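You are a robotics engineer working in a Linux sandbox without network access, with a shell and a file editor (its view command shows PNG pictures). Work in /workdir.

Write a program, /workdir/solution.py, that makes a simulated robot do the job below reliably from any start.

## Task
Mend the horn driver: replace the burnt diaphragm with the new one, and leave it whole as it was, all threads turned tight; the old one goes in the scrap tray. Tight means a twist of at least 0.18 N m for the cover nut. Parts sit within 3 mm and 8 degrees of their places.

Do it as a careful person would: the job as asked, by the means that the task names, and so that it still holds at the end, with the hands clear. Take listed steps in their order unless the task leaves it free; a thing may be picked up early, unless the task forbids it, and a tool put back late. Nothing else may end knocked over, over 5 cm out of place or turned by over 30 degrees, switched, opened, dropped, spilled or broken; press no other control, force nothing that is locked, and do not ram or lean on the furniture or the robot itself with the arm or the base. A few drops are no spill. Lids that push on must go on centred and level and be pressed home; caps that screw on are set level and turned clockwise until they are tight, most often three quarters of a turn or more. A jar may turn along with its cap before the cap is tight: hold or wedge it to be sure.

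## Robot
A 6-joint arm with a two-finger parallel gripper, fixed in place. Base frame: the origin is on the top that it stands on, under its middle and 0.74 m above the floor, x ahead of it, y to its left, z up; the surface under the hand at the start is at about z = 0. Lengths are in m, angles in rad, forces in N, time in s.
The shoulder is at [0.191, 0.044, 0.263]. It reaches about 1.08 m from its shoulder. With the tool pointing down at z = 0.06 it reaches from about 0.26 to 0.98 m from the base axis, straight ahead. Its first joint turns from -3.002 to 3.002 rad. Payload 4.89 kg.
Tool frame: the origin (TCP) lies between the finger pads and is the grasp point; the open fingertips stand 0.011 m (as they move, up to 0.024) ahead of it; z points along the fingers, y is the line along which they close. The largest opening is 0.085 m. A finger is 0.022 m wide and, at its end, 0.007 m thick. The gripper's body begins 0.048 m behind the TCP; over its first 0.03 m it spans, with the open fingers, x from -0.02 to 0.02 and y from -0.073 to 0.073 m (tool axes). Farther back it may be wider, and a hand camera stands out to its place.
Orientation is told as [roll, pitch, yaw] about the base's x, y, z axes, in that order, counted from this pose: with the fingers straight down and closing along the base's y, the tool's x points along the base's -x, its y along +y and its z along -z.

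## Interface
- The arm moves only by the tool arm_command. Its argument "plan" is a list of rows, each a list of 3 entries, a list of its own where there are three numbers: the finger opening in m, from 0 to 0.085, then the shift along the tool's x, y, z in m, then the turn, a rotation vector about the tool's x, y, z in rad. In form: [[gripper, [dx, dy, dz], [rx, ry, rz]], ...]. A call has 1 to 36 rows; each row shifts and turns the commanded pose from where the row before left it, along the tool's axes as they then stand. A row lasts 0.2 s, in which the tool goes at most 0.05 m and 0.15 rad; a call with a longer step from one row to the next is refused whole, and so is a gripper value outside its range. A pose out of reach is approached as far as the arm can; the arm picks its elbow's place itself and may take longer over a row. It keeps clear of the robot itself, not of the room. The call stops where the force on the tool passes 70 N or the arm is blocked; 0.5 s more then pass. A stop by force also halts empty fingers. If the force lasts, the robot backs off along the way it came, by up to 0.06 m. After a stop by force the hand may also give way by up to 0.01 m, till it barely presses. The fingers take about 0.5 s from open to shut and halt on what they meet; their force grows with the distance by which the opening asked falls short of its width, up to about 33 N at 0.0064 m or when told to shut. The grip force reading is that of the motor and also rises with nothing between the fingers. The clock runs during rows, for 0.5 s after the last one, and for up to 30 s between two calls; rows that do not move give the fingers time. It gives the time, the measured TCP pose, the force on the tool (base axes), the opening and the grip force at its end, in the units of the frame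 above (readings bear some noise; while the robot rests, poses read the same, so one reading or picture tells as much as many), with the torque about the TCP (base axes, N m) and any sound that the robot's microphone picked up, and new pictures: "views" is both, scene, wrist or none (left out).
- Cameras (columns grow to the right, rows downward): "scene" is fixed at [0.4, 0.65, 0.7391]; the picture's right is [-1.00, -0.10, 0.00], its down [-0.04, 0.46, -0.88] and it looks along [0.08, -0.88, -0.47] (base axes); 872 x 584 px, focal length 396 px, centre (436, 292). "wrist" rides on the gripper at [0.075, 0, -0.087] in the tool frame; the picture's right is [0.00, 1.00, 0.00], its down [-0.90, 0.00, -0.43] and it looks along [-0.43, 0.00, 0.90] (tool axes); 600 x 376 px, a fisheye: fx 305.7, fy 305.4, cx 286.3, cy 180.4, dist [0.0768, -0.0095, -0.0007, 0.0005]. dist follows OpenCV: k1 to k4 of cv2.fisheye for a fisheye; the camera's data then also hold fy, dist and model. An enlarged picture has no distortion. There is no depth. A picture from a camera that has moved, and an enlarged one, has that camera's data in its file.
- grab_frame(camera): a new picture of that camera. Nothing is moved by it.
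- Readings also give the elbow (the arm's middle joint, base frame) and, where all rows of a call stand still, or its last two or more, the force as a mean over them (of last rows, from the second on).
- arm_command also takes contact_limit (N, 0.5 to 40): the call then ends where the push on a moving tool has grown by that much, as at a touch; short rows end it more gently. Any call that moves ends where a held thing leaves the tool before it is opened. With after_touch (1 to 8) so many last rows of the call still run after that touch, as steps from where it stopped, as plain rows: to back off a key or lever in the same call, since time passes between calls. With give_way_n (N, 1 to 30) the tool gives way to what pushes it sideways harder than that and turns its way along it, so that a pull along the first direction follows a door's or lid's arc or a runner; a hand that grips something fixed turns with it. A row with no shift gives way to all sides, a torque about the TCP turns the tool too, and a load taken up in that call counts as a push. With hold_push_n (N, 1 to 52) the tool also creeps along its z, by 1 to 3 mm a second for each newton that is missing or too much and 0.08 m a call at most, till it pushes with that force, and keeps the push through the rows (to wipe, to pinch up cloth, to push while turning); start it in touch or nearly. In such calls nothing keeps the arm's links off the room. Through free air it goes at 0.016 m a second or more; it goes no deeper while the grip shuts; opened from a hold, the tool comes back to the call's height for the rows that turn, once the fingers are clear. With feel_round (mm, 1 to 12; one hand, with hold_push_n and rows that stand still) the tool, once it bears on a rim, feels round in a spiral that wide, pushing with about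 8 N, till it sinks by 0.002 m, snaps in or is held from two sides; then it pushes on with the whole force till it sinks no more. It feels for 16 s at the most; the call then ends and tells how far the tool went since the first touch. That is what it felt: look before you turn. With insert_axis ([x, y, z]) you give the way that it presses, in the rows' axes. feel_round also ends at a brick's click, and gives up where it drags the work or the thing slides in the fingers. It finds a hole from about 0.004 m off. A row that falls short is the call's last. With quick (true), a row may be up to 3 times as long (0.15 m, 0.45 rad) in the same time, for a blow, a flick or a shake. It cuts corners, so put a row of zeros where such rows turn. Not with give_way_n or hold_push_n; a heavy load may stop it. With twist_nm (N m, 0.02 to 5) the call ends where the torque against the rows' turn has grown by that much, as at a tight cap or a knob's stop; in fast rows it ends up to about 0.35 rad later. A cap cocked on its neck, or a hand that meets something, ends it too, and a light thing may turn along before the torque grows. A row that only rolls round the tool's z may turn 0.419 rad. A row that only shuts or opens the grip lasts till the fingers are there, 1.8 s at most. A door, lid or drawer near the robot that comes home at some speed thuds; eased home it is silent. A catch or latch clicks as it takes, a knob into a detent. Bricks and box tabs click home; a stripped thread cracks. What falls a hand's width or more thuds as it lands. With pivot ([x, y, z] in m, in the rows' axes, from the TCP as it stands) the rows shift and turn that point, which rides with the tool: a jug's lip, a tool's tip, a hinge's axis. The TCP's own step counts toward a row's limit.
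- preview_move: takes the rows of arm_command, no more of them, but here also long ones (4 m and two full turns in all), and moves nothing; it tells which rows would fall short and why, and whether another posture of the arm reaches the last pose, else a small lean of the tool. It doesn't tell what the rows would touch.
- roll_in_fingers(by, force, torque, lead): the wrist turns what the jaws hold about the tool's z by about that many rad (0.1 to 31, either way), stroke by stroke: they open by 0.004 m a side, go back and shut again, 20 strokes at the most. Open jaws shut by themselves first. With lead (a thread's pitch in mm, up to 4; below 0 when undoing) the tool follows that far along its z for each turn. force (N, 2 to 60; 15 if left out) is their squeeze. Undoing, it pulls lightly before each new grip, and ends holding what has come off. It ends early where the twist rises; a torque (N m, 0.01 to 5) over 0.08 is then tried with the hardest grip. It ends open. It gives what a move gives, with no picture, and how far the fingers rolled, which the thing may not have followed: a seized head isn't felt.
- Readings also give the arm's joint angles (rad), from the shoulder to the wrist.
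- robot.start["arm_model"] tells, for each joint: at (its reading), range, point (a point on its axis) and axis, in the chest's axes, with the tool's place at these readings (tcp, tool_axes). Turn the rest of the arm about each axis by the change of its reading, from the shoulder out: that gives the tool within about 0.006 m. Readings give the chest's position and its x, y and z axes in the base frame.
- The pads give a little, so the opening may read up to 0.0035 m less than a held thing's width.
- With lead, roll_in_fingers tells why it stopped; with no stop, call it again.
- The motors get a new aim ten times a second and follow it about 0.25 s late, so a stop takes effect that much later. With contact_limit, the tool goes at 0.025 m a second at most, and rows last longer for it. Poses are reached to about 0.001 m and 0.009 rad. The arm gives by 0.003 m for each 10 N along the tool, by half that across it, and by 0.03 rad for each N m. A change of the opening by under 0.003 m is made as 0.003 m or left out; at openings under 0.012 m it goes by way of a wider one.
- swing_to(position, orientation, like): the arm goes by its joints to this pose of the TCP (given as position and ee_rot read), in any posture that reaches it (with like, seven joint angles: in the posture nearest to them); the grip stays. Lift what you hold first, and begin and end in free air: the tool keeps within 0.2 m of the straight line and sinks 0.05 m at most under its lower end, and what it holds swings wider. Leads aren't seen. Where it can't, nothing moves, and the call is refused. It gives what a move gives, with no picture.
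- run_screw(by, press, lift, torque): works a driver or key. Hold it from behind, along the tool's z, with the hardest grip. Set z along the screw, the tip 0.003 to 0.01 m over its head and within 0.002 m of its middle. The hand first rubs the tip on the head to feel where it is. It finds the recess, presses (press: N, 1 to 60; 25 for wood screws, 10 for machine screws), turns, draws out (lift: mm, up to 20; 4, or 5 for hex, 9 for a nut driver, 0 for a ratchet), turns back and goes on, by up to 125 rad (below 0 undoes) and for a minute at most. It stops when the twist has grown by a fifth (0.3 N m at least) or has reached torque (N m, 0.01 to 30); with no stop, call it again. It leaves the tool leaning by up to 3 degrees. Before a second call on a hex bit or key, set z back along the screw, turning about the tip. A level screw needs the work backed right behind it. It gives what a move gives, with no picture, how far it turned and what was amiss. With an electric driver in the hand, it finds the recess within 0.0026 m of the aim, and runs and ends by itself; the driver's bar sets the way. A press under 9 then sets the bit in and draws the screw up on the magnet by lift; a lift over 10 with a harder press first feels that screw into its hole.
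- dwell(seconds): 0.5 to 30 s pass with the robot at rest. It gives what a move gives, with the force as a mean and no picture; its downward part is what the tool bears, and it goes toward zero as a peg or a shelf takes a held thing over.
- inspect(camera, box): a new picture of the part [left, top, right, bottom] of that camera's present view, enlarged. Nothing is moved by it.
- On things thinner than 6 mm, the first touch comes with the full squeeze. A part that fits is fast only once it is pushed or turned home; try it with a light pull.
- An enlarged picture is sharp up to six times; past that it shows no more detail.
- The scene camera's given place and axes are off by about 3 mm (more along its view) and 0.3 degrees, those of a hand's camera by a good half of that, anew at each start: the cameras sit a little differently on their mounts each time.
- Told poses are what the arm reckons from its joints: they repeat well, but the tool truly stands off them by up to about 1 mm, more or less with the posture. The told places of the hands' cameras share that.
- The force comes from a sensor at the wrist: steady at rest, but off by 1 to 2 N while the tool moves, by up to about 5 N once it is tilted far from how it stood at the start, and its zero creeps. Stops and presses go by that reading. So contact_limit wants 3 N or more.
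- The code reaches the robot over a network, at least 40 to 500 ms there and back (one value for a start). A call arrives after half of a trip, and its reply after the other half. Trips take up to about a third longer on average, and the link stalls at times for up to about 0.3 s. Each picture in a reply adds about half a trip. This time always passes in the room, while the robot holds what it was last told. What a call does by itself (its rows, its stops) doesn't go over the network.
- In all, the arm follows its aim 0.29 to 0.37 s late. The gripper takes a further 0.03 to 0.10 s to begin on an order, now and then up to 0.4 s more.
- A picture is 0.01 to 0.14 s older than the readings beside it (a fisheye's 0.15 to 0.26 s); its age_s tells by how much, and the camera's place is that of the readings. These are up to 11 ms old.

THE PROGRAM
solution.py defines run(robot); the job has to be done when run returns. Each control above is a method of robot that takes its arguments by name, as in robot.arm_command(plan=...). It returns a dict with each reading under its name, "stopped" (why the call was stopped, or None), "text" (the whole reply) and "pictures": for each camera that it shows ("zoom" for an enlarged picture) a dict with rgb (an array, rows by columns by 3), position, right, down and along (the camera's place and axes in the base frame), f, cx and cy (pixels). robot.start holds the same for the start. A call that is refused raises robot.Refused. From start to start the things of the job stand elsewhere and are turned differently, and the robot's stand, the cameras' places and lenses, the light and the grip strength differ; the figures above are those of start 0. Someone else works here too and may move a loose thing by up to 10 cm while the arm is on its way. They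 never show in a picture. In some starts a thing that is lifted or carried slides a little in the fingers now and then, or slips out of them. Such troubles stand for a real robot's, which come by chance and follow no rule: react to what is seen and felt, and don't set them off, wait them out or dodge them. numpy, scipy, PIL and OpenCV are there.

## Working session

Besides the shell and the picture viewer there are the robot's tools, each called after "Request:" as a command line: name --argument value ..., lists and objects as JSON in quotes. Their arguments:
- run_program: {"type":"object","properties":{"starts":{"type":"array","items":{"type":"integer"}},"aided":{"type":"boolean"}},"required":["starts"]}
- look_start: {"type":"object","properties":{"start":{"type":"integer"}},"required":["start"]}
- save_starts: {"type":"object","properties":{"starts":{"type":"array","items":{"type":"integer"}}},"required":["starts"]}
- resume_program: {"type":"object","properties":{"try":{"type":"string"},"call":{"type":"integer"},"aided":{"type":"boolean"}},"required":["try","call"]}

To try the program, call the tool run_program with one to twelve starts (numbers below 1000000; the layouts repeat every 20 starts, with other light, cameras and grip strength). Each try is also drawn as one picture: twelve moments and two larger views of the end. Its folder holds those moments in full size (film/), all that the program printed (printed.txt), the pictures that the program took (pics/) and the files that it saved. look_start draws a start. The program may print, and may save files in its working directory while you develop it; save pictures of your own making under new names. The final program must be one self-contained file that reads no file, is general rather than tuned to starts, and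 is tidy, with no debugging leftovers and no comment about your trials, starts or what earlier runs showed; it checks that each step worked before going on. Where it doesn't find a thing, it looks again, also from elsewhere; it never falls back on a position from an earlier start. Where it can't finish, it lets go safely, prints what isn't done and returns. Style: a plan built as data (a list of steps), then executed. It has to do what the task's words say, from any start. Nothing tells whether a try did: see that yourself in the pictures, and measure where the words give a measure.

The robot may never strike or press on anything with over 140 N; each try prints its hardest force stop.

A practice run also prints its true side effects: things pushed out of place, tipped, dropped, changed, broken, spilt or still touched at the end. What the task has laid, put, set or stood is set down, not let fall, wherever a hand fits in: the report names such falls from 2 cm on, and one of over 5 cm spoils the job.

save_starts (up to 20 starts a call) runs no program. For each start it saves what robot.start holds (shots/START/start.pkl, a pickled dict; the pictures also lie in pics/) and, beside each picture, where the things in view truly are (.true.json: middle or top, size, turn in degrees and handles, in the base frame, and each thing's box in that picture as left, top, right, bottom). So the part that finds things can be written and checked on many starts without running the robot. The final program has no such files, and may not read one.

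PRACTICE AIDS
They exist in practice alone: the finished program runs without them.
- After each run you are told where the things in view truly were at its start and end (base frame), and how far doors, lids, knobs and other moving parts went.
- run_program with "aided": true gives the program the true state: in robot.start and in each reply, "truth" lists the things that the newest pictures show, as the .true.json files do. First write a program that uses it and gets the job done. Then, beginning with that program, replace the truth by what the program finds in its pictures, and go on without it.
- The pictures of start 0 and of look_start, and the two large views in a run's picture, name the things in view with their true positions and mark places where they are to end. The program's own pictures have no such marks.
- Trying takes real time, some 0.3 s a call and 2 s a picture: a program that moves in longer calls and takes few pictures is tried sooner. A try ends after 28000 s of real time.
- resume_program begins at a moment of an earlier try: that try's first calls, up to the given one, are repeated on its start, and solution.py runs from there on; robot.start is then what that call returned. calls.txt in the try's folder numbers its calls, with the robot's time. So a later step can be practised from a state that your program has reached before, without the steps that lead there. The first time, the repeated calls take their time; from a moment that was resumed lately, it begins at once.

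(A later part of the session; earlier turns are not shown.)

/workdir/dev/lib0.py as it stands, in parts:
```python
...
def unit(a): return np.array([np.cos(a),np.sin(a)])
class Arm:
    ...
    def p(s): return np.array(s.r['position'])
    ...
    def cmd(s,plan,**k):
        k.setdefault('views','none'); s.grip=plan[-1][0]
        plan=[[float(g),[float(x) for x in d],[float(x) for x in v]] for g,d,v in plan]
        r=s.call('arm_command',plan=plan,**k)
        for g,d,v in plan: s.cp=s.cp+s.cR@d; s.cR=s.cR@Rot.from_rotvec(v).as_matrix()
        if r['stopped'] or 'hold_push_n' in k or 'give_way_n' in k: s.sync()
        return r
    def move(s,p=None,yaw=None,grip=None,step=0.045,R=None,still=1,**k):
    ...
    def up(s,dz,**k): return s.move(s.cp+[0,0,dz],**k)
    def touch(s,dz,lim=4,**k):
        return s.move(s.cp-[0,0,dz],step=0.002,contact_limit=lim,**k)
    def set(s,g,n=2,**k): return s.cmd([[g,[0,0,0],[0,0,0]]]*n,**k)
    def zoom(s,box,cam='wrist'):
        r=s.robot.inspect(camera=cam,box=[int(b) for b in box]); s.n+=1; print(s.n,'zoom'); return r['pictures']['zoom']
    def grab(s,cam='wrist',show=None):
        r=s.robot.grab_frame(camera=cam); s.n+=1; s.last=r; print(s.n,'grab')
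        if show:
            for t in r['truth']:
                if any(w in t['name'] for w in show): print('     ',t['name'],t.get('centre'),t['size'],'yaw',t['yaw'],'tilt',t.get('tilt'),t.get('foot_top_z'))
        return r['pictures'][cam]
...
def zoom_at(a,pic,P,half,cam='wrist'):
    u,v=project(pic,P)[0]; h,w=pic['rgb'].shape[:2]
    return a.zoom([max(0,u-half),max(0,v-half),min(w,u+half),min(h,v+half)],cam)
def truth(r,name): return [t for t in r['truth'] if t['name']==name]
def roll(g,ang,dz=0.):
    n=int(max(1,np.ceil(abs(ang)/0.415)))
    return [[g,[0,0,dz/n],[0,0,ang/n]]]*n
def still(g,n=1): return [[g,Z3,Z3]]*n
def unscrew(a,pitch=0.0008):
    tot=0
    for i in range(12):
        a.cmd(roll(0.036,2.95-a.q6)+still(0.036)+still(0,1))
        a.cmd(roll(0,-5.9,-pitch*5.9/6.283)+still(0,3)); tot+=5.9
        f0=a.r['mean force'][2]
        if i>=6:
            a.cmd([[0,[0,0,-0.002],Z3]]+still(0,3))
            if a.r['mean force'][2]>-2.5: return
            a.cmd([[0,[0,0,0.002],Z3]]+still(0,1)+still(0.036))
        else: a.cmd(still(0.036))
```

View /tmp/g.png

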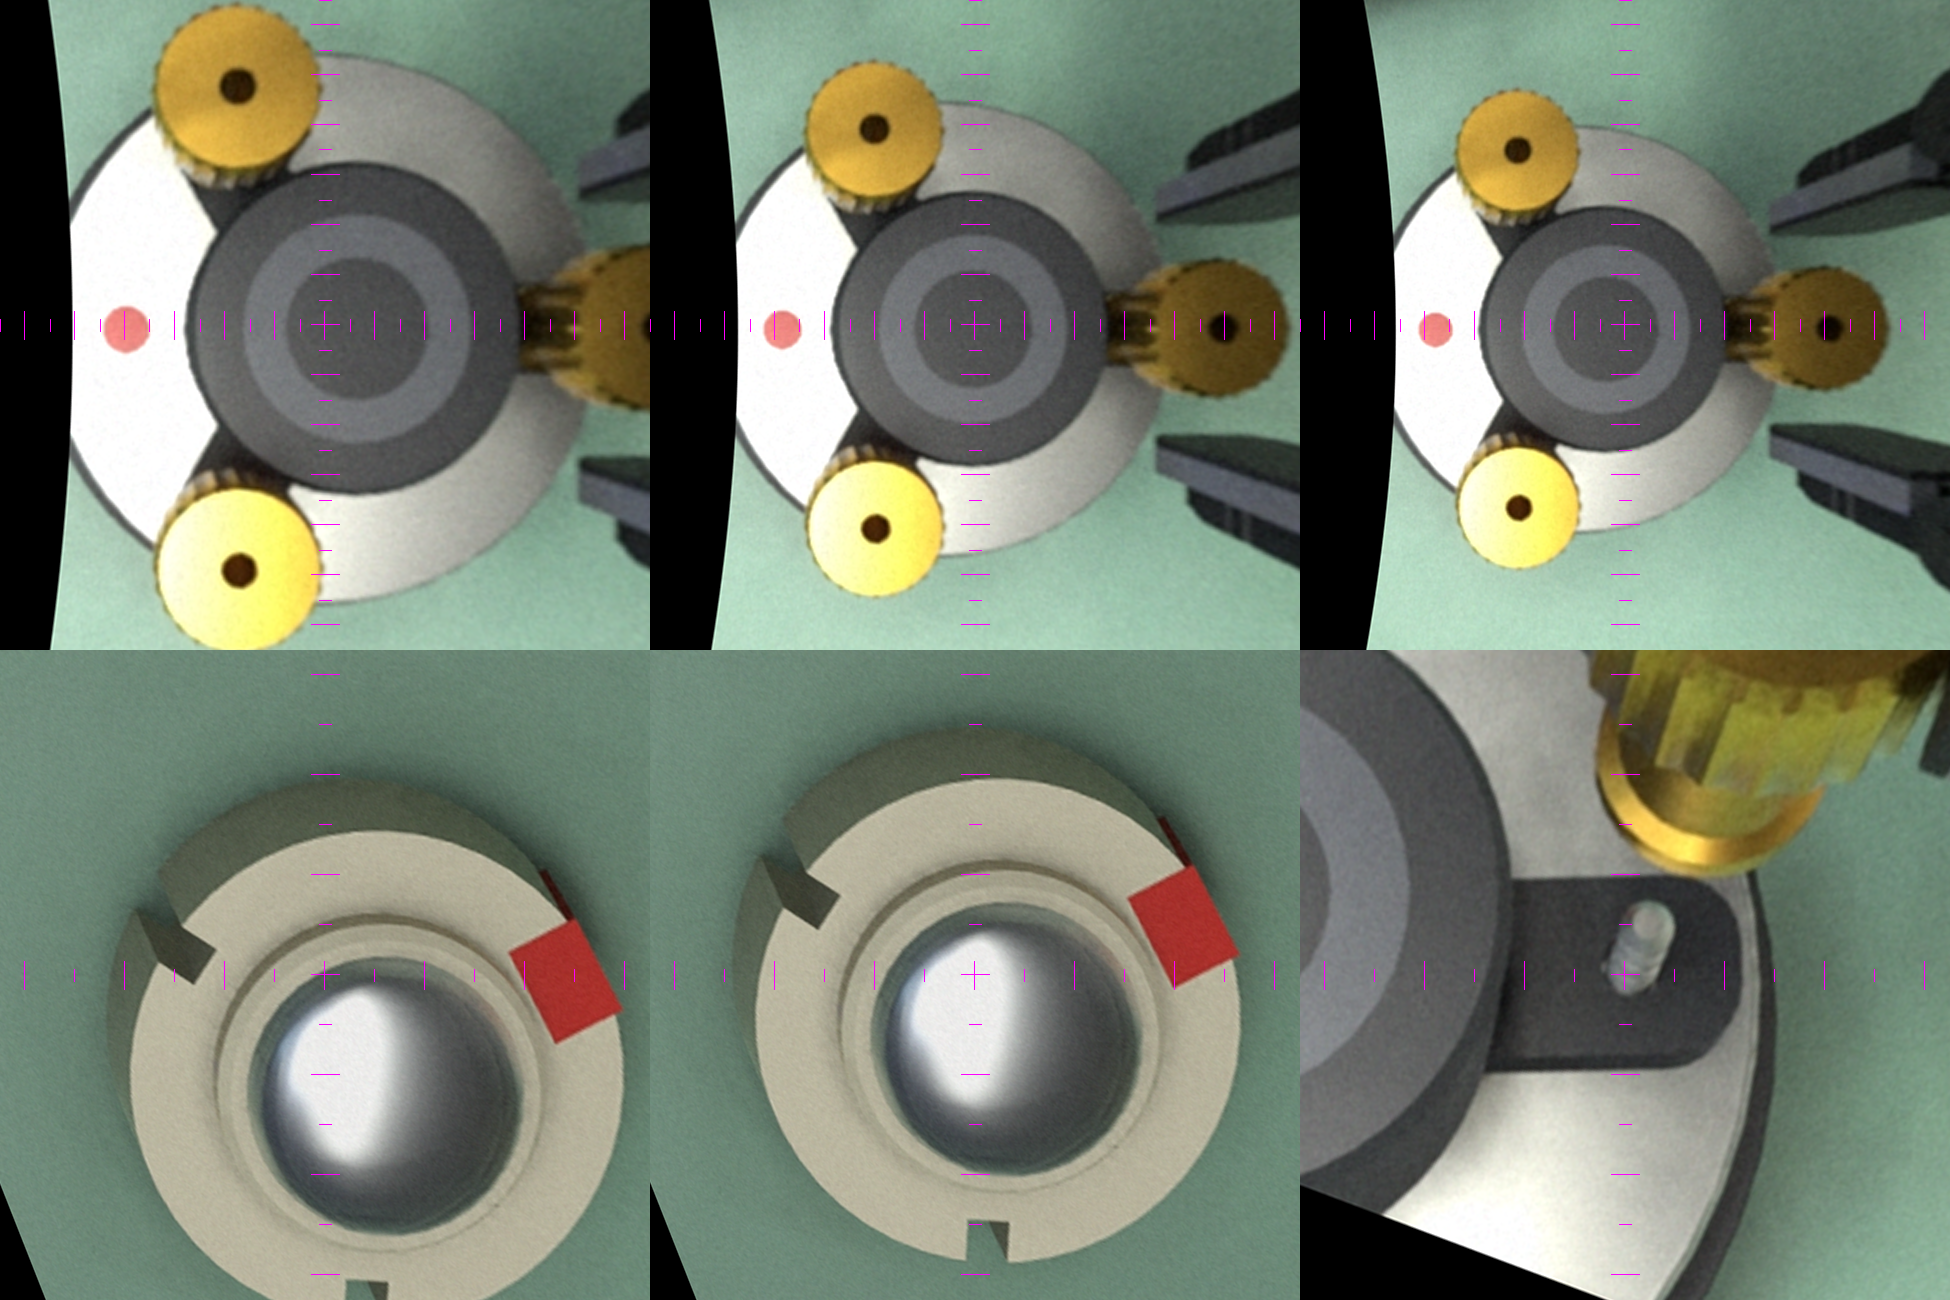

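```bash
cd /workdir/dev; python3 - <<'E'
s=open('lib0.py').read()
s=s.replace("""        plan=[[float(g),[float(x) for x in d],[float(x) for x in v]] for g,d,v in plan]
""","""        D=np.diff(np.round(np.cumsum([Z3]+[list(r[1]) for r in plan],0),4),axis=0).round(4)
        V=np.diff(np.round(np.cumsum([Z3]+[list(r[2]) for r in plan],0),3),axis=0).round(3)
        plan=[[round(float(r[0]),4),[float(x) for x in d],[float(x) for x in v]] for r,d,v in zip(plan,D,V)]
""")
s=s[:s.index('def unscrew')]+'''
def tip(g): return 0.024-0.0572+np.sqrt(0.0572**2-(g/2-0.005)**2)
def unscrew(a,pitch=0.0008):
    for i in range(10):
        rows=(still(0.035) if i else [])+roll(0.035,2.98-a.q6)+still(0.035)+still(0,1)+roll(0,-5.96,-pitch*5.96/6.283)
        a.cmd(rows+still(0,1))
        if i>=6:
            a.cmd([[0,[0,0,-0.002],Z3]]+still(0,3))
            if a.r['mean force'][2]>-3: return
            a.cmd([[0,[0,0,0.002],Z3]]+still(0,1))
def screw(a,pitch=0.0008):
    for i in range(10):
        a.cmd(still(0.035)+roll(0.035,-2.98-a.q6)+still(0.035)+still(0,1))
        r=a.cmd(roll(0,5.96,pitch*5.96/6.283)+still(0,1),twist_nm=0.15)
        if r['stopped']: break
    a.cmd(still(0,3))
def snap(a,P,half=70,show=None):
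    pic=a.grab(show=show); zoom_at(a,pic,P,half)
'''
open('lib0.py','w').write(s)
E
cat > e4.py <<'E'
ALL=['a','e','i','o']
def run(robot):
    a=Arm(robot)
    m=truth(robot.start,'driver magnet')[0]; c=np.array(m['centre'][:2]); psi=np.radians(m['yaw']); Y=psi+np.pi/2
    tray=np.array(truth(robot.start,'scrap')[0]['top'][:2])
    a.move([*c,0.34],Y); a.grab()
    for dy,z in ((-2,0.15),(1.2,0.13),(0,0.16)):
        a.move([*c,z],Y+dy,still=2); snap(a,[*c,0.06],90)
    spots=[np.array(s) for s in ([0.12,-0.52],[0.10,-0.60],[0.12,-0.68],[0.24,-0.735],[0.34,-0.70])]
    studs=[c+0.042*unit(Y+k*2*np.pi/3) for k in range(3)]
    for s,sp in zip(studs,spots):
        a.move([*s,0.13],grip=0.035); a.move([*s,0.09],step=0.02,still=0)
        unscrew(a)
        a.up(0.04,still=0); a.move([*sp,0.13],Y,still=0); a.move([*sp,0.053],still=0); a.touch(0.012); a.set(0.04,1); a.up(0.05,still=2); snap(a,[*sp,0.03],40,['nut']); a.up(0.03,still=0)
    a.move([*c,0.13],Y,grip=0.066,still=2); snap(a,[*c,0.05],90,['magnet','cover'])
    a.move([*c,0.050+tip(0.055)],step=0.02); a.set(0); snap(a,[*c,0.05],130)
    a.up(0.02,step=0.005); a.up(0.04,still=2); snap(a,a.p-[0,0,0.02],130,ALL)
    sp=spots[3]; a.move([*sp,0.13],still=0); a.move([*sp,0.036],still=0); a.touch(0.012); a.set(0.066,1); a.up(0.06,still=2); snap(a,[*sp,0.01],100,['cover']); a.up(0.04)
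    a.move([*c,0.12],Y,grip=0.06,still=2); snap(a,[*c,0.05],90,ALL)
    known=('new diaphragm','burnt diaphragm','driver cover','cover nut','scrap','scrap tray','driver magnet','driver leaflet','parts bin')
    ring=[t for t in a.last['truth'] if t['name'] not in known and np.linalg.norm(np.array(t['centre'][:2])-c)<0.01]
    ring=max(ring,key=lambda t:t['foot_top_z'][0]); w=ring['size'][0]; z0=ring['foot_top_z'][0]; print(ring)
    a.move([*c,z0+0.0015+tip(w)],step=0.02); a.set(w-0.003,3); snap(a,[*c,0.05],110)
    a.up(0.02,step=0.005); a.up(0.03,still=2); snap(a,a.p-[0,0,0.02],110,[ring['name']])
    sp=spots[4]; a.move([*sp,0.12],still=0); a.move([*sp,0.028],still=0); a.touch(0.010); a.set(0.06,1); a.up(0.06,still=2); snap(a,[*sp,0.01],80,[ring['name']]); a.up(0.04)
    a.move([*c,0.12],Y,grip=0.06,still=2); snap(a,[*c,0.05],90,['diaph'])
    a.move([*c,0.042+tip(0.048)],step=0.02); a.set(0.044,3); snap(a,[*c,0.05],110)
    a.up(0.02,step=0.005); a.up(0.04,still=2); snap(a,a.p-[0,0,0.02],110,['diaph'])
    a.move([*tray,0.12],still=2); a.grab(); a.move([*tray,0.034],still=0); a.touch(0.014); a.set(0.058,1); a.up(0.09,still=2); snap(a,[*tray,0.01],80,['diaph'])
    a.move([*c,0.12],Y,still=2); snap(a,[*c,0.04],90,['magnet']); zoom_at(a,a.last['pictures']['wrist'],[*c,0.04],45)
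    a.move([*c,0.2],Y); a.grab(show=['diaph'])
    t=truth(a.last,'new diaphragm')[0]; d=np.array(t['centre'][:2]); yd=np.radians(t['yaw'])+np.pi/2
    a.move([*d,0.08],yd,grip=0.06,still=2); snap(a,[*d,0.01],70,['diaph'])
    a.move([*d,0.002+tip(0.048)],step=0.02); a.set(0.044,3); a.up(0.10,still=2); snap(a,a.p-[0,0,0.02],110,['diaph'])
    a.move([*c,0.12],Y,still=2); snap(a,[*c,0.06],110,['diaph','magnet'])
    a.move([*c,0.076],still=2); snap(a,[*c,0.05],100)
    a.touch(0.018); snap(a,[*c,0.05],100,['diaph'])
    a.set(0.058,1); a.up(0.05,still=2); snap(a,[*c,0.05],70,['diaph'])
E
cat lib0.py e4.py > ../solution.py
```

```text
(no output)
```

Request:
run_program --starts '[4]' --aided true

```text
start 4: the program ran to its end; ended at 338 s after 152 calls; force stops 0; side effects: none; picture: runs/006_start4/film.png
truly, at the start (base frame, m): new diaphragm middle [0.212, -0.817, 0.009], turned 117.0 degrees; driver cover middle [0.25, -0.6, 0.052], turned -90.0 degrees; cover nut middle [0.282, -0.6, 0.06], turned -90.0 degrees; cover nut middle [0.219, -0.564, 0.06], turned -90.0 degrees; cover nut middle [0.219, -0.636, 0.06], turned -90.0 degrees; scrap top [0.182, -0.413, 0.004], turned -76.0 degrees; scrap tray middle [0.182, -0.413, 0.015], turned -76.0 degrees; driver magnet middle [0.24, -0.6, 0.028], turned -90.0 degrees; driver leaflet middle [0.54, -0.645, 0.133], turned -70.0 degrees
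truly, at the end (base frame, m): new diaphragm middle [0.241, -0.6, 0.049], turned -89.0 degrees; clamp ring middle [0.341, -0.7, 0.005], turned -90.0 degrees; driver cover middle [0.251, -0.736, 0.012], turned -90.0 degrees; cover nut middle [0.12, -0.52, 0.016], turned 52.0 degrees; cover nut middle [0.101, -0.601, 0.016], turned 53.0 degrees; cover nut middle [0.121, -0.681, 0.016], turned 55.0 degrees; burnt diaphragm middle [0.181, -0.414, 0.013], turned -90.0 degrees; scrap top [0.182, -0.413, 0.004], turned -76.0 degrees; driver magnet middle [0.24, -0.6, 0.028], turned -90.0 degrees; scrap tray middle [0.182, -0.413, 0.015], turned -76.0 degrees; driver leaflet middle [0.54, -0.645, 0.133], turned -70.0 degrees
.0, 0.018]
      burnt diaphragm [0.181, -0.414, 0.013] [0.048, 0.048, 0.018] yaw -90.0 tilt 0 [0.004, 0.022]
132 arm_ t 316.9 p [0.2102, -0.8169, 0.0793] rot [-0.002, -0.005, -2.672] F [0.69, 0.44, -0.09] T [-0.14, 0.12, 0.01] gap 0.0612 ff 0.2 q6 1.122
133 grab
      new diaphragm [0.212, -0.817, 0.009] [0.048, 0.048, 0.018] yaw 117.0 tilt 0 [0.0, 0.018]
134 zoom
135 arm_ t 319.1 p [0.2101, -0.8165, 0.0218] rot [-0.002, -0.005, -2.672] F [0.8, 0.1, 0.5] T [-0.04, 0.1, 0.01] gap 0.0612 ff 0.1 q6 1.122
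136 arm_ t 320.8 p [0.21, -0.8167, 0.0221] rot [0.0, 0.003, -2.672] F [0.54, 0.26, 0.59] T [-0.07, 0.06, 0.01] gap 0.048 ff 13.9 q6 1.119
137 arm_ t 322.6 p [0.2098, -0.8167, 0.1219] rot [0.0, 0.003, -2.672] F [0.34, 0.35, -0.13] T [0.0, 0.0, -0.01] gap 0.048 ff 14.4 q6 1.119
138 grab
      new diaphragm [0.212, -0.817, 0.109] [0.048, 0.048, 0.018] yaw 117.0 tilt 0 [0.1, 0.118]
139 zoom
140 arm_ t 328.5 p [0.2395, -0.6003, 0.1193] rot [0.0, 0.004, -0.009] F [0.4, 0.41, 0.09] T [-0.09, 0.07, 0.01] gap 0.0476 ff 13.6 q6 -1.485
141 grab
      new diaphragm [0.24, -0.6, 0.106] [0.048, 0.048, 0.018] yaw -85.0 tilt 1 [0.097, 0.116]
      burnt diaphragm [0.181, -0.414, 0.013] [0.048, 0.048, 0.018] yaw -90.0 tilt 0 [0.004, 0.022]
      driver magnet [0.24, -0.6, 0.028] [0.12, 0.12, 0.055] yaw -90.0 tilt 0 [0.0, 0.055]
142 zoom
143 arm_ t 330.5 p [0.2392, -0.5997, 0.0753] rot [0.0, 0.004, -0.009] F [0.55, -0.03, -0.49] T [-0.06, 0.08, 0.01] gap 0.0476 ff 13.8 q6 -1.485
144 grab
145 zoom
146 arm_ t 333.4 p [0.2389, -0.6003, 0.0661] rot [0.0, 0.006, -0.009] F [0.2, 0.2, 0.9] T [-0.09, 0.08, 0.01] gap 0.0476 ff 13.5 q6 -1.485
      stopped in row 8: the force on the tool changed by as much as was asked; the commanded pose now lies on the row's line, as far along as the tool got
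147 grab
      new diaphragm [0.238, -0.6, 0.053] [0.048, 0.048, 0.018] yaw -84.0 tilt 11 [0.04, 0.067]
      burnt diaphragm [0.181, -0.414, 0.013] [0.048, 0.048, 0.018] yaw -90.0 tilt 0 [0.004, 0.022]
148 zoom
149 arm_ t 335.2 p [0.2388, -0.6003, 0.0661] rot [0.0, 0.006, -0.009] F [0.28, 0.33, 0.33] T [-0.06, 0.04, 0.02] gap 0.0581 ff 0.1 q6 -1.485
150 arm_ t 336.9 p [0.2391, -0.6004, 0.1162] rot [0.003, -0.003, 0.0] F [0.5, 0.76, -0.09] T [-0.05, 0.05, 0.0] gap 0.0581 ff 0.0 q6 -1.497
151 grab
      new diaphragm [0.241, -0.6, 0.049] [0.048, 0.048, 0.018] yaw -89.0 tilt 0 [0.04, 0.058]
      burnt diaphragm [0.181, -0.414, 0.013] [0.048, 0.048, 0.018] yaw -90.0 tilt 0 [0.004, 0.022]
152 zoom
```

```bash
cd /workdir; cat runs/006_start4/printed.txt | sed 's/ rot \[[^]]*\]//; s/ T \[[^,]*,[^,]*,/ Tz/; s/arm_ t//' | grep -v zoom| cut -c1-170 | sed -n '10,22p;60,400p'
```

```text
13  20.5 p [0.282, -0.6003, 0.0895] F [-0.3, -0.1, 0.3] Tz 0.01] gap 0.0355 ff 0.1 q6 -1.424
14  27.8 p [0.2814, -0.6005, 0.0904] F [-3.2, -1.0, -0.1] Tz -0.02] gap 0.0254 ff 36.9 q6 -2.986
15  36.2 p [0.2815, -0.6003, 0.0913] F [-2.6, -0.9, 0.2] Tz -0.02] gap 0.0261 ff 36.6 q6 -2.983
16  44.7 p [0.2815, -0.6002, 0.0922] F [-2.6, -1.2, -0.2] Tz -0.02] gap 0.0257 ff 36.8 q6 -2.978
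17  53.2 p [0.2815, -0.6, 0.0928] F [-2.7, -0.7, 0.1] Tz -0.03] gap 0.0254 ff 36.9 q6 -2.979
18  61.7 p [0.2814, -0.6001, 0.0939] F [-0.9, 0.0, -0.2] Tz -0.03] gap 0.0261 ff 37.0 q6 -2.978
19  70.2 p [0.2815, -0.6, 0.0947] F [-2.8, -0.2, -0.5] Tz -0.03] gap 0.0254 ff 36.5 q6 -2.978
20  78.6 p [0.2818, -0.6001, 0.0952] F [0.0, 0.3, 0.0] Tz 0.0] gap 0.0257 ff 36.6 q6 -2.976
21  80.3 p [0.2818, -0.6001, 0.0967] F [0.12, 0.29, -0.59] Tz -0.01] gap 0.0257 ff 36.9 q6 -2.974
22  81.3 p [0.2818, -0.6002, 0.1374] F [0.6, -0.3, -1.4] Tz -0.01] gap 0.0257 ff 36.8 q6 -2.974
23  84.6 p [0.1208, -0.5195, 0.1293] F [0.3, -0.3, -1.3] Tz -0.01] gap 0.0257 ff 36.9 q6 -1.717
24  85.8 p [0.1201, -0.5198, 0.0531] F [0.3, -0.1, -0.4] Tz 0.01] gap 0.0257 ff 36.6 q6 -1.71
25  88.0 p [0.1199, -0.5196, 0.0453] F [0.5, -0.3, 0.8] Tz 0.01] gap 0.0257 ff 36.7 q6 -1.71
57  223.2 p [0.2185, -0.6361, 0.0943] F [-0.1, 0.4, -0.3] Tz -0.02] gap 0.0254 ff 36.4 q6 -2.981
58  231.7 p [0.2184, -0.6363, 0.0949] F [0.1, 0.1, -0.1] Tz -0.01] gap 0.0261 ff 36.6 q6 -2.979
59  233.3 p [0.2185, -0.6364, 0.0968] F [0.0, 0.04, -0.76] Tz 0.0] gap 0.0261 ff 37.3 q6 -2.978
60  234.4 p [0.2184, -0.6359, 0.1373] F [0.5, -0.1, -0.9] Tz 0.01] gap 0.0261 ff 37.2 q6 -2.978
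61  237.4 p [0.1198, -0.6802, 0.1297] F [0.8, 0.2, -0.8] Tz 0.01] gap 0.0261 ff 36.4 q6 -1.686
62  238.7 p [0.1197, -0.6799, 0.0524] F [0.5, -0.3, -0.3] Tz 0.0] gap 0.0261 ff 37.3 q6 -1.677
63  240.8 p [0.1198, -0.6802, 0.0449] F [0.6, 0.1, 0.2] Tz 0.01] gap 0.0261 ff 36.8 q6 -1.677
      stopped in row 7: the force on the tool changed by as much as was asked; the commanded pose now lies on the row's line, as far along as the tool got
64  242.1 p [0.1198, -0.6801, 0.0448] F [0.55, -0.01, 0.24] Tz 0.0] gap 0.0402 ff 0.1 q6 -1.677
65  243.7 p [0.1199, -0.6801, 0.095] F [0.53, 0.19, -0.25] Tz -0.01] gap 0.0402 ff 0.0 q6 -1.677
66 grab
      cover nut [0.12, -0.52, 0.016] [0.026, 0.026, 0.031] yaw 52.0 tilt 0 [0.0, 0.031]
      cover nut [0.101, -0.601, 0.016] [0.026, 0.026, 0.031] yaw 53.0 tilt 0 [0.0, 0.031]
      cover nut [0.121, -0.681, 0.016] [0.026, 0.026, 0.031] yaw 55.0 tilt 0 [0.0, 0.031]
68  245.4 p [0.1198, -0.68, 0.125] F [0.1, 0.2, -0.6] Tz -0.01] gap 0.0402 ff 0.0 q6 -1.677
69  247.4 p [0.2401, -0.5995, 0.13] F [0.78, 0.25, -0.35] Tz -0.01] gap 0.0659 ff 0.1 q6 -1.492
70 grab
      driver cover [0.25, -0.6, 0.052] [0.097, 0.084, 0.024] yaw -90.0 tilt 0 [0.04, 0.064]
      cover nut [0.12, -0.52, 0.016] [0.026, 0.026, 0.031] yaw 52.0 tilt 0 [0.0, 0.031]
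      cover nut [0.101, -0.601, 0.016] [0.026, 0.026, 0.031] yaw 53.0 tilt 0 [0.0, 0.031]
      cover nut [0.121, -0.681, 0.016] [0.026, 0.026, 0.031] yaw 55.0 tilt 0 [0.0, 0.031]
      driver magnet [0.24, -0.6, 0.028] [0.12, 0.12, 0.055] yaw -90.0 tilt 0 [0.0, 0.055]
72  249.8 p [0.24, -0.6001, 0.0692] F [0.2, 0.0, -0.2] Tz 0.0] gap 0.0659 ff 0.1 q6 -1.492
73  252.0 p [0.2399, -0.6001, 0.0693] F [0.31, -0.1, 0.21] Tz -0.01] gap 0.0569 ff 36.6 q6 -1.492
74 grab
76  254.6 p [0.2399, -0.5999, 0.0895] F [0.4, 0.1, -0.9] Tz -0.01] gap 0.0569 ff 36.8 q6 -1.492
77  256.0 p [0.2399, -0.5997, 0.1289] F [0.11, 0.44, -0.39] Tz -0.01] gap 0.0569 ff 36.3 q6 -1.492
78 grab
      new diaphragm [0.212, -0.817, 0.009] [0.048, 0.048, 0.018] yaw 117.0 tilt 0 [0.0, 0.018]
      clamp ring [0.24, -0.6, 0.055] [0.048, 0.048, 0.01] yaw -90.0 tilt 0 [0.05, 0.06]
      driver cover [0.25, -0.6, 0.112] [0.097, 0.084, 0.024] yaw -90.0 tilt 0 [0.1, 0.124]
      cover nut [0.12, -0.52, 0.016] [0.026, 0.026, 0.031] yaw 52.0 tilt 0 [0.0, 0.031]
      cover nut [0.101, -0.601, 0.016] [0.026, 0.026, 0.031] yaw 53.0 tilt 0 [0.0, 0.031]
      cover nut [0.121, -0.681, 0.016] [0.026, 0.026, 0.031] yaw 55.0 tilt 0 [0.0, 0.031]
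      burnt diaphragm [0.24, -0.6, 0.049] [0.048, 0.048, 0.018] yaw -90.0 tilt 0 [0.04, 0.058]
      scrap None [0.124, 0.104] yaw -76.0 tilt None None
      driver magnet [0.24, -0.6, 0.028] [0.12, 0.12, 0.055] yaw -90.0 tilt 0 [0.0, 0.055]
      scrap tray [0.182, -0.413, 0.015] [0.13, 0.11, 0.03] yaw -76.0 tilt 0 [0.0, 0.03]
      driver leaflet [0.54, -0.645, 0.133] [0.42, 0.193, 0.265] yaw -70.0 tilt 0 [0.0, 0.265]
80  258.1 p [0.2401, -0.735, 0.1296] F [0.1, 0.8, 0.0] Tz 0.0] gap 0.0569 ff 36.6 q6 -1.504
81  259.5 p [0.2401, -0.7352, 0.0361] F [0.7, 0.4, -0.4] Tz 0.02] gap 0.0569 ff 36.9 q6 -1.504
82  261.4 p [0.2402, -0.7354, 0.0292] F [0.3, 0.4, 0.6] Tz 0.0] gap 0.0569 ff 37.0 q6 -1.504
      stopped in row 6: the force on the tool changed by as much as was asked; the commanded pose now lies on the row's line, as far along as the tool got
83  262.7 p [0.2397, -0.7347, 0.0291] F [0.1, 0.13, 0.54] Tz 0.01] gap 0.0659 ff 0.1 q6 -1.504
84  264.3 p [0.2401, -0.7345, 0.0895] F [0.08, 0.69, 0.09] Tz -0.01] gap 0.0659 ff 0.1 q6 -1.504
85 grab
      driver cover [0.251, -0.736, 0.012] [0.097, 0.084, 0.024] yaw -90.0 tilt 0 [0.0, 0.024]
      cover nut [0.12, -0.52, 0.016] [0.026, 0.026, 0.031] yaw 52.0 tilt 0 [0.0, 0.031]
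      cover nut [0.101, -0.601, 0.016] [0.026, 0.026, 0.031] yaw 53.0 tilt 0 [0.0, 0.031]
      cover nut [0.121, -0.681, 0.016] [0.026, 0.026, 0.031] yaw 55.0 tilt 0 [0.0, 0.031]
87  266.2 p [0.2401, -0.7347, 0.129] F [-0.1, 0.0, -0.2] Tz -0.01] gap 0.0659 ff 0.0 q6 -1.504
88  268.5 p [0.2395, -0.5993, 0.1199] F [0.11, 0.49, 0.21] Tz 0.0] gap 0.0601 ff 0.0 q6 -1.499
89 grab
      new diaphragm [0.212, -0.817, 0.009] [0.048, 0.048, 0.018] yaw 117.0 tilt 0 [0.0, 0.018]
      clamp ring [0.24, -0.6, 0.055] [0.048, 0.048, 0.01] yaw -90.0 tilt 0 [0.05, 0.06]
      driver cover [0.251, -0.736, 0.012] [0.097, 0.084, 0.024] yaw -90.0 tilt 0 [0.0, 0.024]
      cover nut [0.12, -0.52, 0.016] [0.026, 0.026, 0.031] yaw 52.0 tilt 0 [0.0, 0.031]
      cover nut [0.101, -0.601, 0.016] [0.026, 0.026, 0.031] yaw 53.0 tilt 0 [0.0, 0.031]
      cover nut [0.121, -0.681, 0.016] [0.026, 0.026, 0.031] yaw 55.0 tilt 0 [0.0, 0.031]
      burnt diaphragm [0.24, -0.6, 0.049] [0.048, 0.048, 0.018] yaw -90.0 tilt 0 [0.04, 0.058]
      scrap None [0.124, 0.104] yaw -76.0 tilt None None
      driver magnet [0.24, -0.6, 0.028] [0.12, 0.12, 0.055] yaw -90.0 tilt 0 [0.0, 0.055]
      scrap tray [0.182, -0.413, 0.015] [0.13, 0.11, 0.03] yaw -76.0 tilt 0 [0.0, 0.03]
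      driver leaflet [0.54, -0.645, 0.133] [0.42, 0.193, 0.265] yaw -70.0 tilt 0 [0.0, 0.265]
{'name': 'clamp ring', 'centre': [0.24, -0.6, 0.055], 'size': [0.048, 0.048, 0.01], 'yaw': -90.0, 'tilt': 0, 'foot_top_z': [0.05, 0.06]}
91  270.8 p [0.2393, -0.5995, 0.0719] F [0.2, 0.0, 0.1] Tz 0.0] gap 0.0601 ff 0.0 q6 -1.499
92  272.4 p [0.2393, -0.5995, 0.072] F [0.09, 0.35, 0.36] Tz 0.0] gap 0.048 ff 10.3 q6 -1.499
93 grab
95  275.1 p [0.2393, -0.5992, 0.0918] F [0.4, 0.0, -0.6] Tz -0.01] gap 0.048 ff 10.3 q6 -1.499
96  276.5 p [0.2392, -0.5994, 0.1226] F [0.17, 0.6, -0.09] Tz -0.02] gap 0.048 ff 10.4 q6 -1.499
97 grab
      clamp ring [0.24, -0.6, 0.105] [0.048, 0.048, 0.01] yaw -90.0 tilt 0 [0.1, 0.11]
99  278.7 p [0.3399, -0.6985, 0.12] F [0.5, 0.6, 0.0] Tz 0.0] gap 0.048 ff 11.2 q6 -1.372
100  280.2 p [0.3398, -0.6993, 0.028] F [0.2, 0.4, 0.2] Tz 0.0] gap 0.048 ff 10.7 q6 -1.372
101  282.1 p [0.3396, -0.6995, 0.0219] F [0.8, 0.2, 0.8] Tz 0.01] gap 0.048 ff 10.9 q6 -1.372
      stopped in row 6: the force on the tool changed by as much as was asked; the commanded pose now lies on the row's line, as far along as the tool got
102  283.3 p [0.3396, -0.6994, 0.0218] F [0.73, 0.18, 0.5] Tz 0.01] gap 0.0605 ff 0.1 q6 -1.372
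103  285.0 p [0.3399, -0.6993, 0.0818] F [0.16, 0.72, 0.13] Tz 0.0] gap 0.0605 ff 0.0 q6 -1.372
104 grab
      clamp ring [0.341, -0.7, 0.005] [0.048, 0.048, 0.01] yaw -90.0 tilt 0 [0.0, 0.01]
106  286.9 p [0.3398, -0.6997, 0.1216] F [0.0, 0.2, -0.4] Tz 0.0] gap 0.0605 ff 0.1 q6 -1.372
107  289.0 p [0.2405, -0.6001, 0.1201] F [0.12, 0.84, 0.04] Tz -0.01] gap 0.0605 ff 0.0 q6 -1.497
108 grab
      new diaphragm [0.212, -0.817, 0.009] [0.048, 0.048, 0.018] yaw 117.0 tilt 0 [0.0, 0.018]
      burnt diaphragm [0.24, -0.6, 0.049] [0.048, 0.048, 0.018] yaw -90.0 tilt 0 [0.04, 0.058]
110  291.2 p [0.2403, -0.5999, 0.0623] F [0.1, 0.2, 0.2] Tz 0.02] gap 0.0605 ff 0.1 q6 -1.497
111  292.8 p [0.2403, -0.5999, 0.0624] F [0.21, 0.4, 0.23] Tz 0.01] gap 0.048 ff 16.9 q6 -1.497
112 grab
114  295.4 p [0.2403, -0.5998, 0.0828] F [0.1, 0.6, -0.1] Tz -0.01] gap 0.048 ff 17.6 q6 -1.497
115  296.9 p [0.2399, -0.5995, 0.1228] F [-0.06, 0.65, 0.03] Tz 0.0] gap 0.048 ff 16.9 q6 -1.497
116 grab
      new diaphragm [0.212, -0.817, 0.009] [0.048, 0.048, 0.018] yaw 117.0 tilt 0 [0.0, 0.018]
      burnt diaphragm [0.24, -0.6, 0.11] [0.048, 0.048, 0.018] yaw -90.0 tilt 0 [0.1, 0.119]
118  299.7 p [0.1826, -0.4126, 0.12] F [-0.02, 0.67, -0.19] Tz 0.0] gap 0.048 ff 17.1 q6 -1.602
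119 grab
120  301.3 p [0.1822, -0.4122, 0.0337] F [0.1, 0.1, 0.2] Tz 0.03] gap 0.048 ff 18.0 q6 -1.604
121  303.1 p [0.1823, -0.4133, 0.0265] F [-0.3, 0.2, 0.3] Tz 0.01] gap 0.048 ff 17.1 q6 -1.602
      stopped in row 6: the force on the tool changed by as much as was asked; the commanded pose now lies on the row's line, as far along as the tool got
122  304.4 p [0.1823, -0.4133, 0.0264] F [-0.19, 0.27, 0.1] Tz 0.02] gap 0.0581 ff 0.1 q6 -1.602
123  306.1 p [0.1819, -0.4129, 0.1169] F [0.29, 1.13, 0.26] Tz 0.0] gap 0.0581 ff 0.1 q6 -1.602
124 grab
      new diaphragm [0.212, -0.817, 0.009] [0.048, 0.048, 0.018] yaw 117.0 tilt 0 [0.0, 0.018]
      burnt diaphragm [0.181, -0.414, 0.013] [0.048, 0.048, 0.018] yaw -90.0 tilt 0 [0.004, 0.022]
126  308.9 p [0.239, -0.6003, 0.1199] F [0.35, 0.13, 0.04] Tz 0.0] gap 0.0581 ff 0.0 q6 -1.491
127 grab
      driver magnet [0.24, -0.6, 0.028] [0.12, 0.12, 0.055] yaw -90.0 tilt 0 [0.0, 0.055]
130  311.3 p [0.2394, -0.6003, 0.1995] F [0.4, 0.3, -0.8] Tz -0.01] gap 0.0581 ff 0.0 q6 -1.491
131 grab
      new diaphragm [0.212, -0.817, 0.009] [0.048, 0.048, 0.018] yaw 117.0 tilt 0 [0.0, 0.018]
      burnt diaphragm [0.181, -0.414, 0.013] [0.048, 0.048, 0.018] yaw -90.0 tilt 0 [0.004, 0.022]
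132  316.9 p [0.2102, -0.8169, 0.0793] F [0.69, 0.44, -0.09] Tz 0.01] gap 0.0612 ff 0.2 q6 1.122
133 grab
      new diaphragm [0.212, -0.817, 0.009] [0.048, 0.048, 0.018] yaw 117.0 tilt 0 [0.0, 0.018]
135  319.1 p [0.2101, -0.8165, 0.0218] F [0.8, 0.1, 0.5] Tz 0.01] gap 0.0612 ff 0.1 q6 1.122
136  320.8 p [0.21, -0.8167, 0.0221] F [0.54, 0.26, 0.59] Tz 0.01] gap 0.048 ff 13.9 q6 1.119
137  322.6 p [0.2098, -0.8167, 0.1219] F [0.34, 0.35, -0.13] Tz -0.01] gap 0.048 ff 14.4 q6 1.119
138 grab
      new diaphragm [0.212, -0.817, 0.109] [0.048, 0.048, 0.018] yaw 117.0 tilt 0 [0.1, 0.118]
140  328.5 p [0.2395, -0.6003, 0.1193] F [0.4, 0.41, 0.09] Tz 0.01] gap 0.0476 ff 13.6 q6 -1.485
141 grab
      new diaphragm [0.24, -0.6, 0.106] [0.048, 0.048, 0.018] yaw -85.0 tilt 1 [0.097, 0.116]
      burnt diaphragm [0.181, -0.414, 0.013] [0.048, 0.048, 0.018] yaw -90.0 tilt 0 [0.004, 0.022]
      driver magnet [0.24, -0.6, 0.028] [0.12, 0.12, 0.055] yaw -90.0 tilt 0 [0.0, 0.055]
143  330.5 p [0.2392, -0.5997, 0.0753] F [0.55, -0.03, -0.49] Tz 0.01] gap 0.0476 ff 13.8 q6 -1.485
144 grab
146  333.4 p [0.2389, -0.6003, 0.0661] F [0.2, 0.2, 0.9] Tz 0.01] gap 0.0476 ff 13.5 q6 -1.485
      stopped in row 8: the force on the tool changed by as much as was asked; the commanded pose now lies on the row's line, as far along as the tool got
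147 grab
      new diaphragm [0.238, -0.6, 0.053] [0.048, 0.048, 0.018] yaw -84.0 tilt 11 [0.04, 0.067]
      burnt diaphragm [0.181, -0.414, 0.013] [0.048, 0.048, 0.018] yaw -90.0 tilt 0 [0.004, 0.022]
149  335.2 p [0.2388, -0.6003, 0.0661] F [0.28, 0.33, 0.33] Tz 0.02] gap 0.0581 ff 0.1 q6 -1.485
150  336.9 p [0.2391, -0.6004, 0.1162] F [0.5, 0.76, -0.09] Tz 0.0] gap 0.0581 ff 0.0 q6 -1.497
151 grab
      new diaphragm [0.241, -0.6, 0.049] [0.048, 0.048, 0.018] yaw -89.0 tilt 0 [0.04, 0.058]
      burnt diaphragm [0.181, -0.414, 0.013] [0.048, 0.048, 0.018] yaw -90.0 tilt 0 [0.004, 0.022]
```

```bash
cd /workdir; ls runs/006_start4/pics/*zoom.png | wc -l;  python3 - <<'E'
import glob,cv2,numpy as np
fs=sorted(glob.glob('runs/006_start4/pics/*zoom.png'))[5:]
L=[]
for f in fs:
    im=cv2.resize(cv2.imread(f),(400,400),interpolation=cv2.INTER_AREA);cv2.putText(im,f[-12:-9],(3,14),0,0.5,(0,255,255),1);L.append(im)
while len(L)%5:L.append(np.zeros_like(L[0]))
cv2.imwrite('/tmp/g.png',np.vstack([np.hstack(L[i:i+5]) for i in range(0,len(L),5)]))
E
```

```text
26
```

View /tmp/g.png

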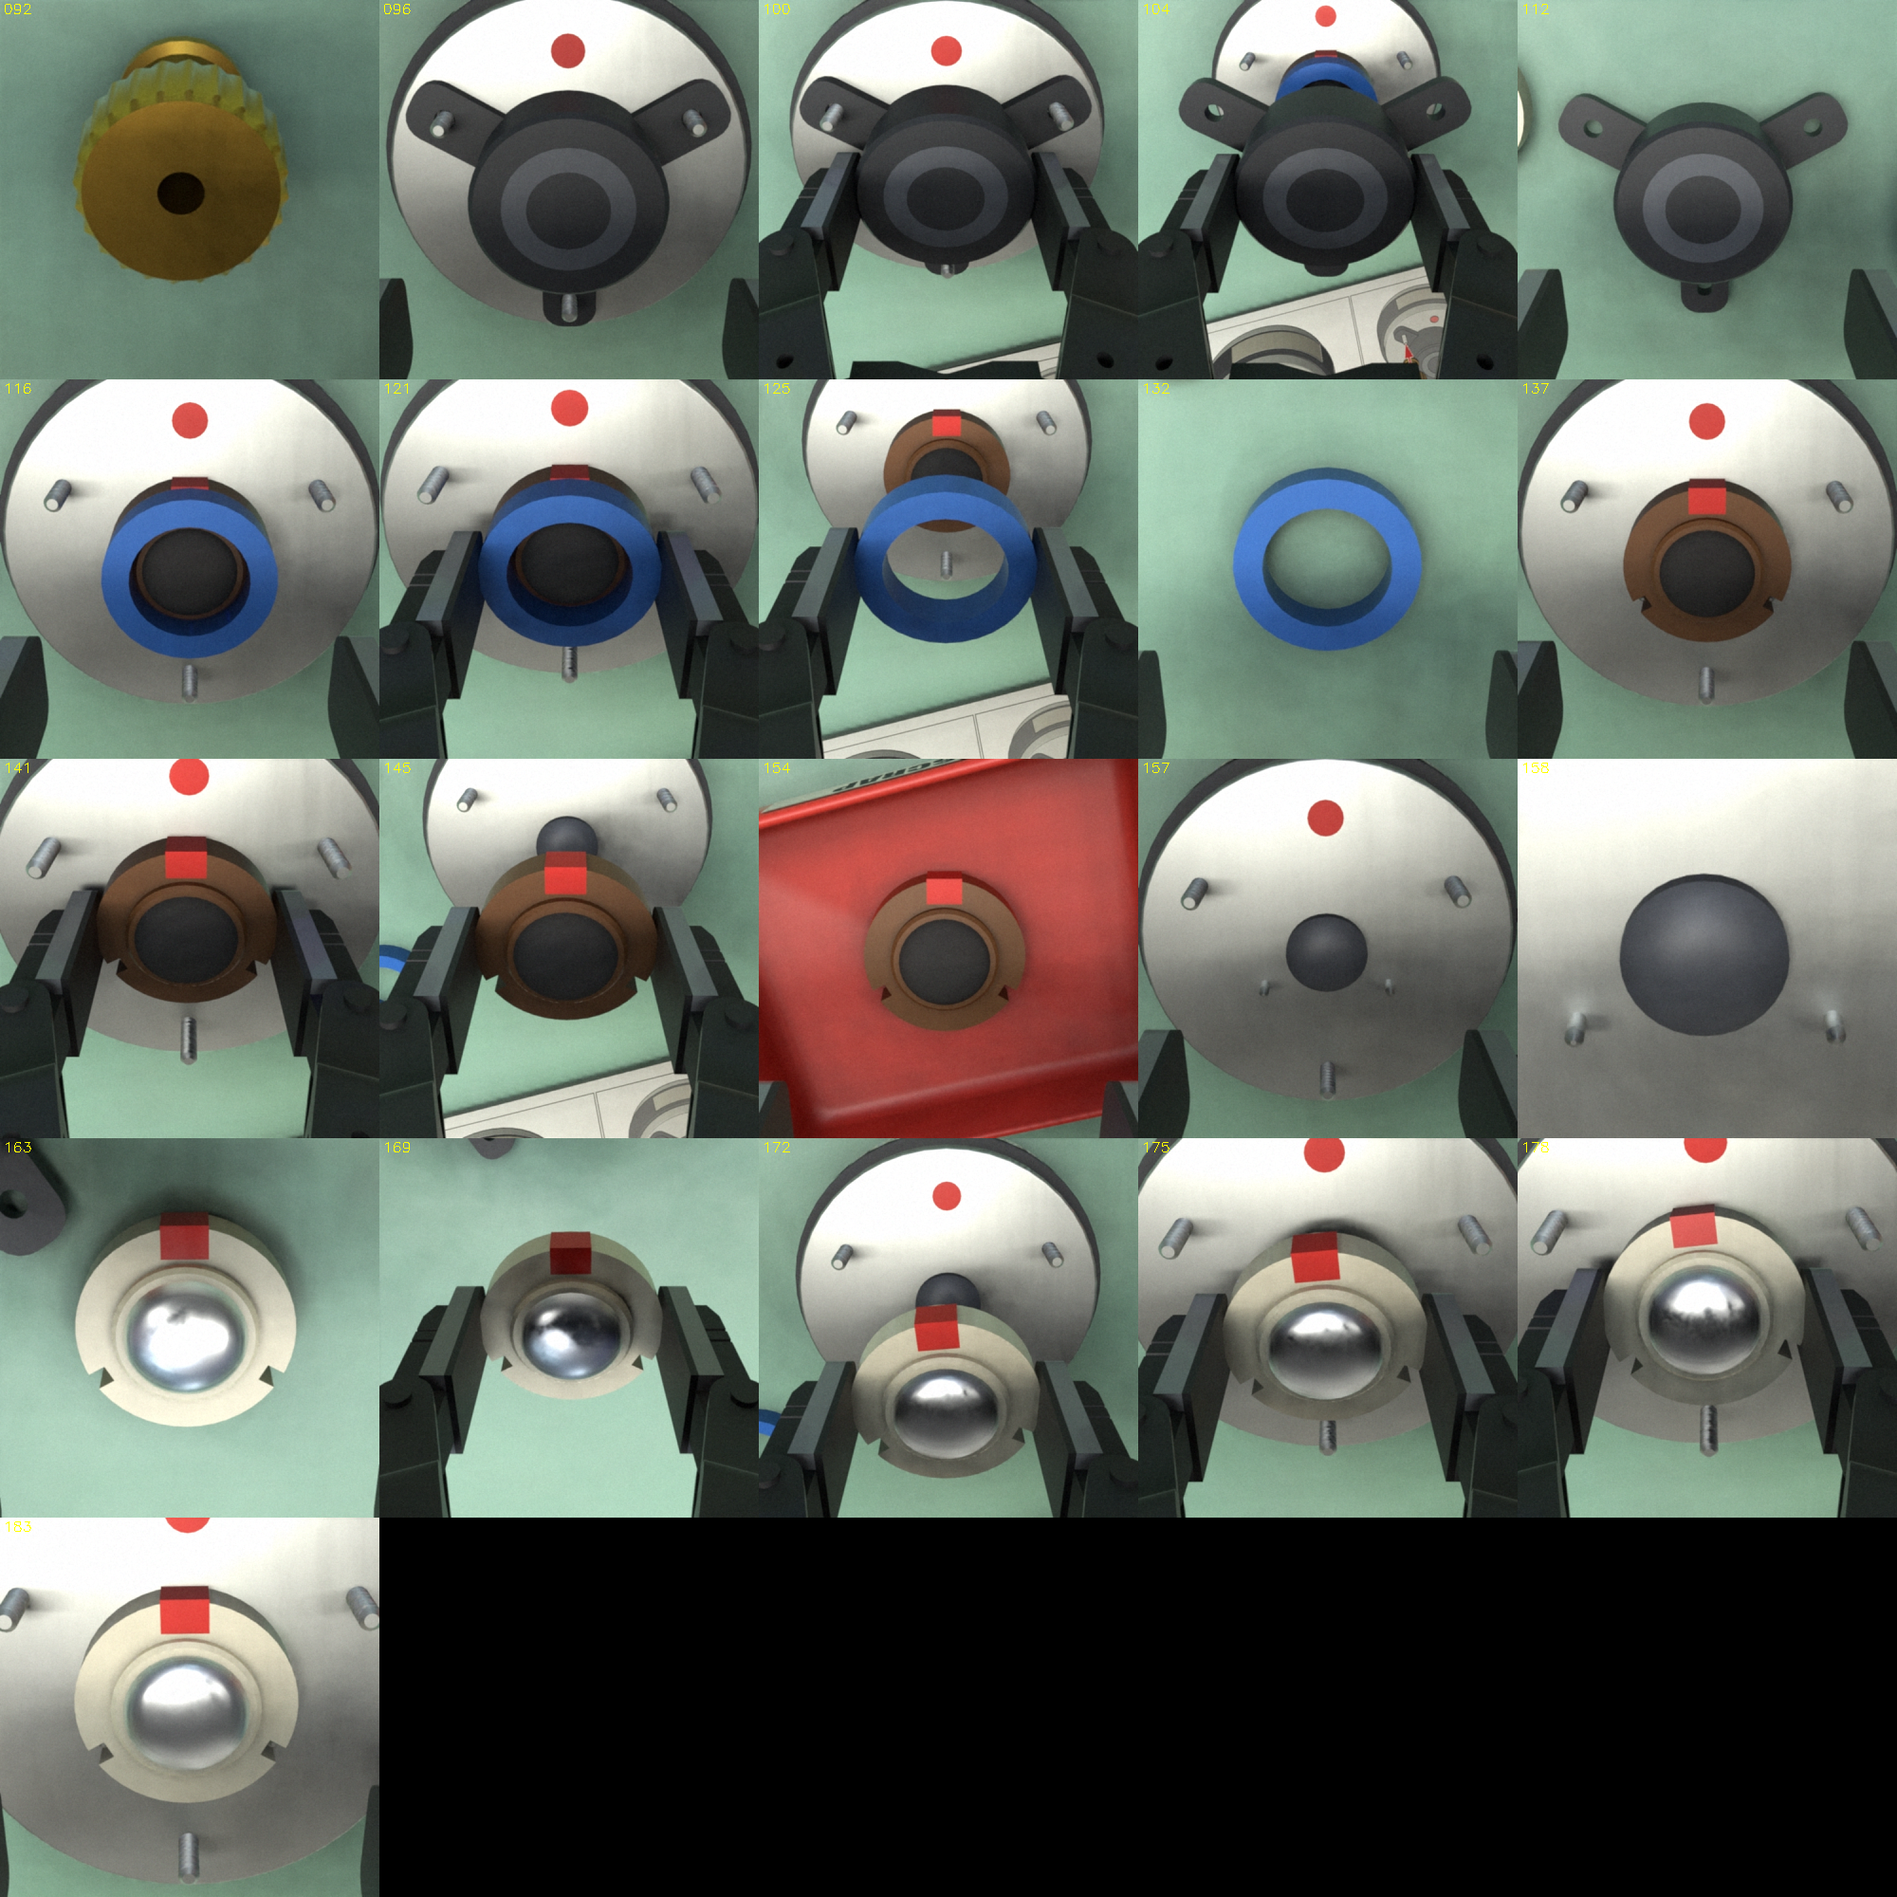

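```bash
cd /workdir/dev; cat > e5.py <<'E'
def hover(a,p,yaw=None,**k):
    a.move(p,yaw,**k)
    for i in range(2):
        e=np.array(p)-a.p
        if np.hypot(*e[:2])<0.0006: break
        a.cp=a.cp-e; a.move(p)
def run(robot):
    a=Arm(robot); c=np.array([0.240,-0.600]); Y=0
    spots=[np.array(s) for s in ([0.12,-0.52],[0.10,-0.60],[0.12,-0.68],[0.24,-0.735],[0.34,-0.70])]
    studs=[c+0.042*unit(Y+k*2*np.pi/3) for k in range(3)]
    sp=spots[4]; hover(a,[*sp,0.12],Y,grip=0.06); a.move([*sp,0.0225],still=0); a.set(0,1); a.up(0.1,still=0)
    hover(a,[*c,0.10],Y); a.move([*c,0.08],still=0); a.touch(0.012); a.grab(show=['ring']); a.set(0.06,1); a.up(0.05,still=2); snap(a,[*c,0.05],70,['ring'])
    sp=spots[3]; hover(a,[*sp,0.12],Y,grip=0.066); a.move([*sp,0.0295],still=0); a.set(0,1); a.up(0.1,still=0)
    hover(a,[*c,0.10],Y); snap(a,[*c,0.06],130,['driver cover']); a.move([*c,0.093],still=0); a.touch(0.028); snap(a,[*c,0.06],130,['driver cover']); a.set(0.066,1); a.up(0.05,still=2); snap(a,[*c,0.05],90,['driver cover'])
    for k,(s,sp) in enumerate(zip(studs,spots)):
        hover(a,[*sp,0.12],Y,grip=0.04); a.move([*sp,0.0455],still=0); a.set(0,1); a.up(0.085,still=0)
        s=s+[0.001*k,0]
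        hover(a,[*s,0.13],Y); hover(a,[*s,0.105],Y); snap(a,[*s,0.07],60,['nut'])
        a.touch(0.014); a.grab(show=['nut'])
        if a.p[2]>0.098:
            a.cmd(still(0,10),hold_push_n=8,feel_round=4); a.grab(show=['nut'])
        if k==0: screw(a)
        else:
            a.cmd(roll(0,3,0.0004)+still(0,2))
        a.grab(show=['nut','magnet'])
        if k==0:
            for i in range(4): a.cmd([[0,Z3,[0,0,0.02]]]+still(0,3))
            a.grab(show=['nut','magnet'])
        a.set(0.036,1); a.up(0.04); a.grab(show=['nut'])
E
cat lib0.py e5.py > ../solution.py
cat > /tmp/pr.sh <<'E'
cat /workdir/runs/$1/printed.txt | sed 's/ rot \[[^]]*\]//; s/ T \[[^,]*,[^,]*,/ Tz/; s/arm_ t//; s/the force on the tool changed by as much as was asked.*/touch/; s/\[0.026, 0.026, 0.031\]//' | grep -v 'zoom\|grab$'| cut -c1-200
E
```

```text
(no output)
```

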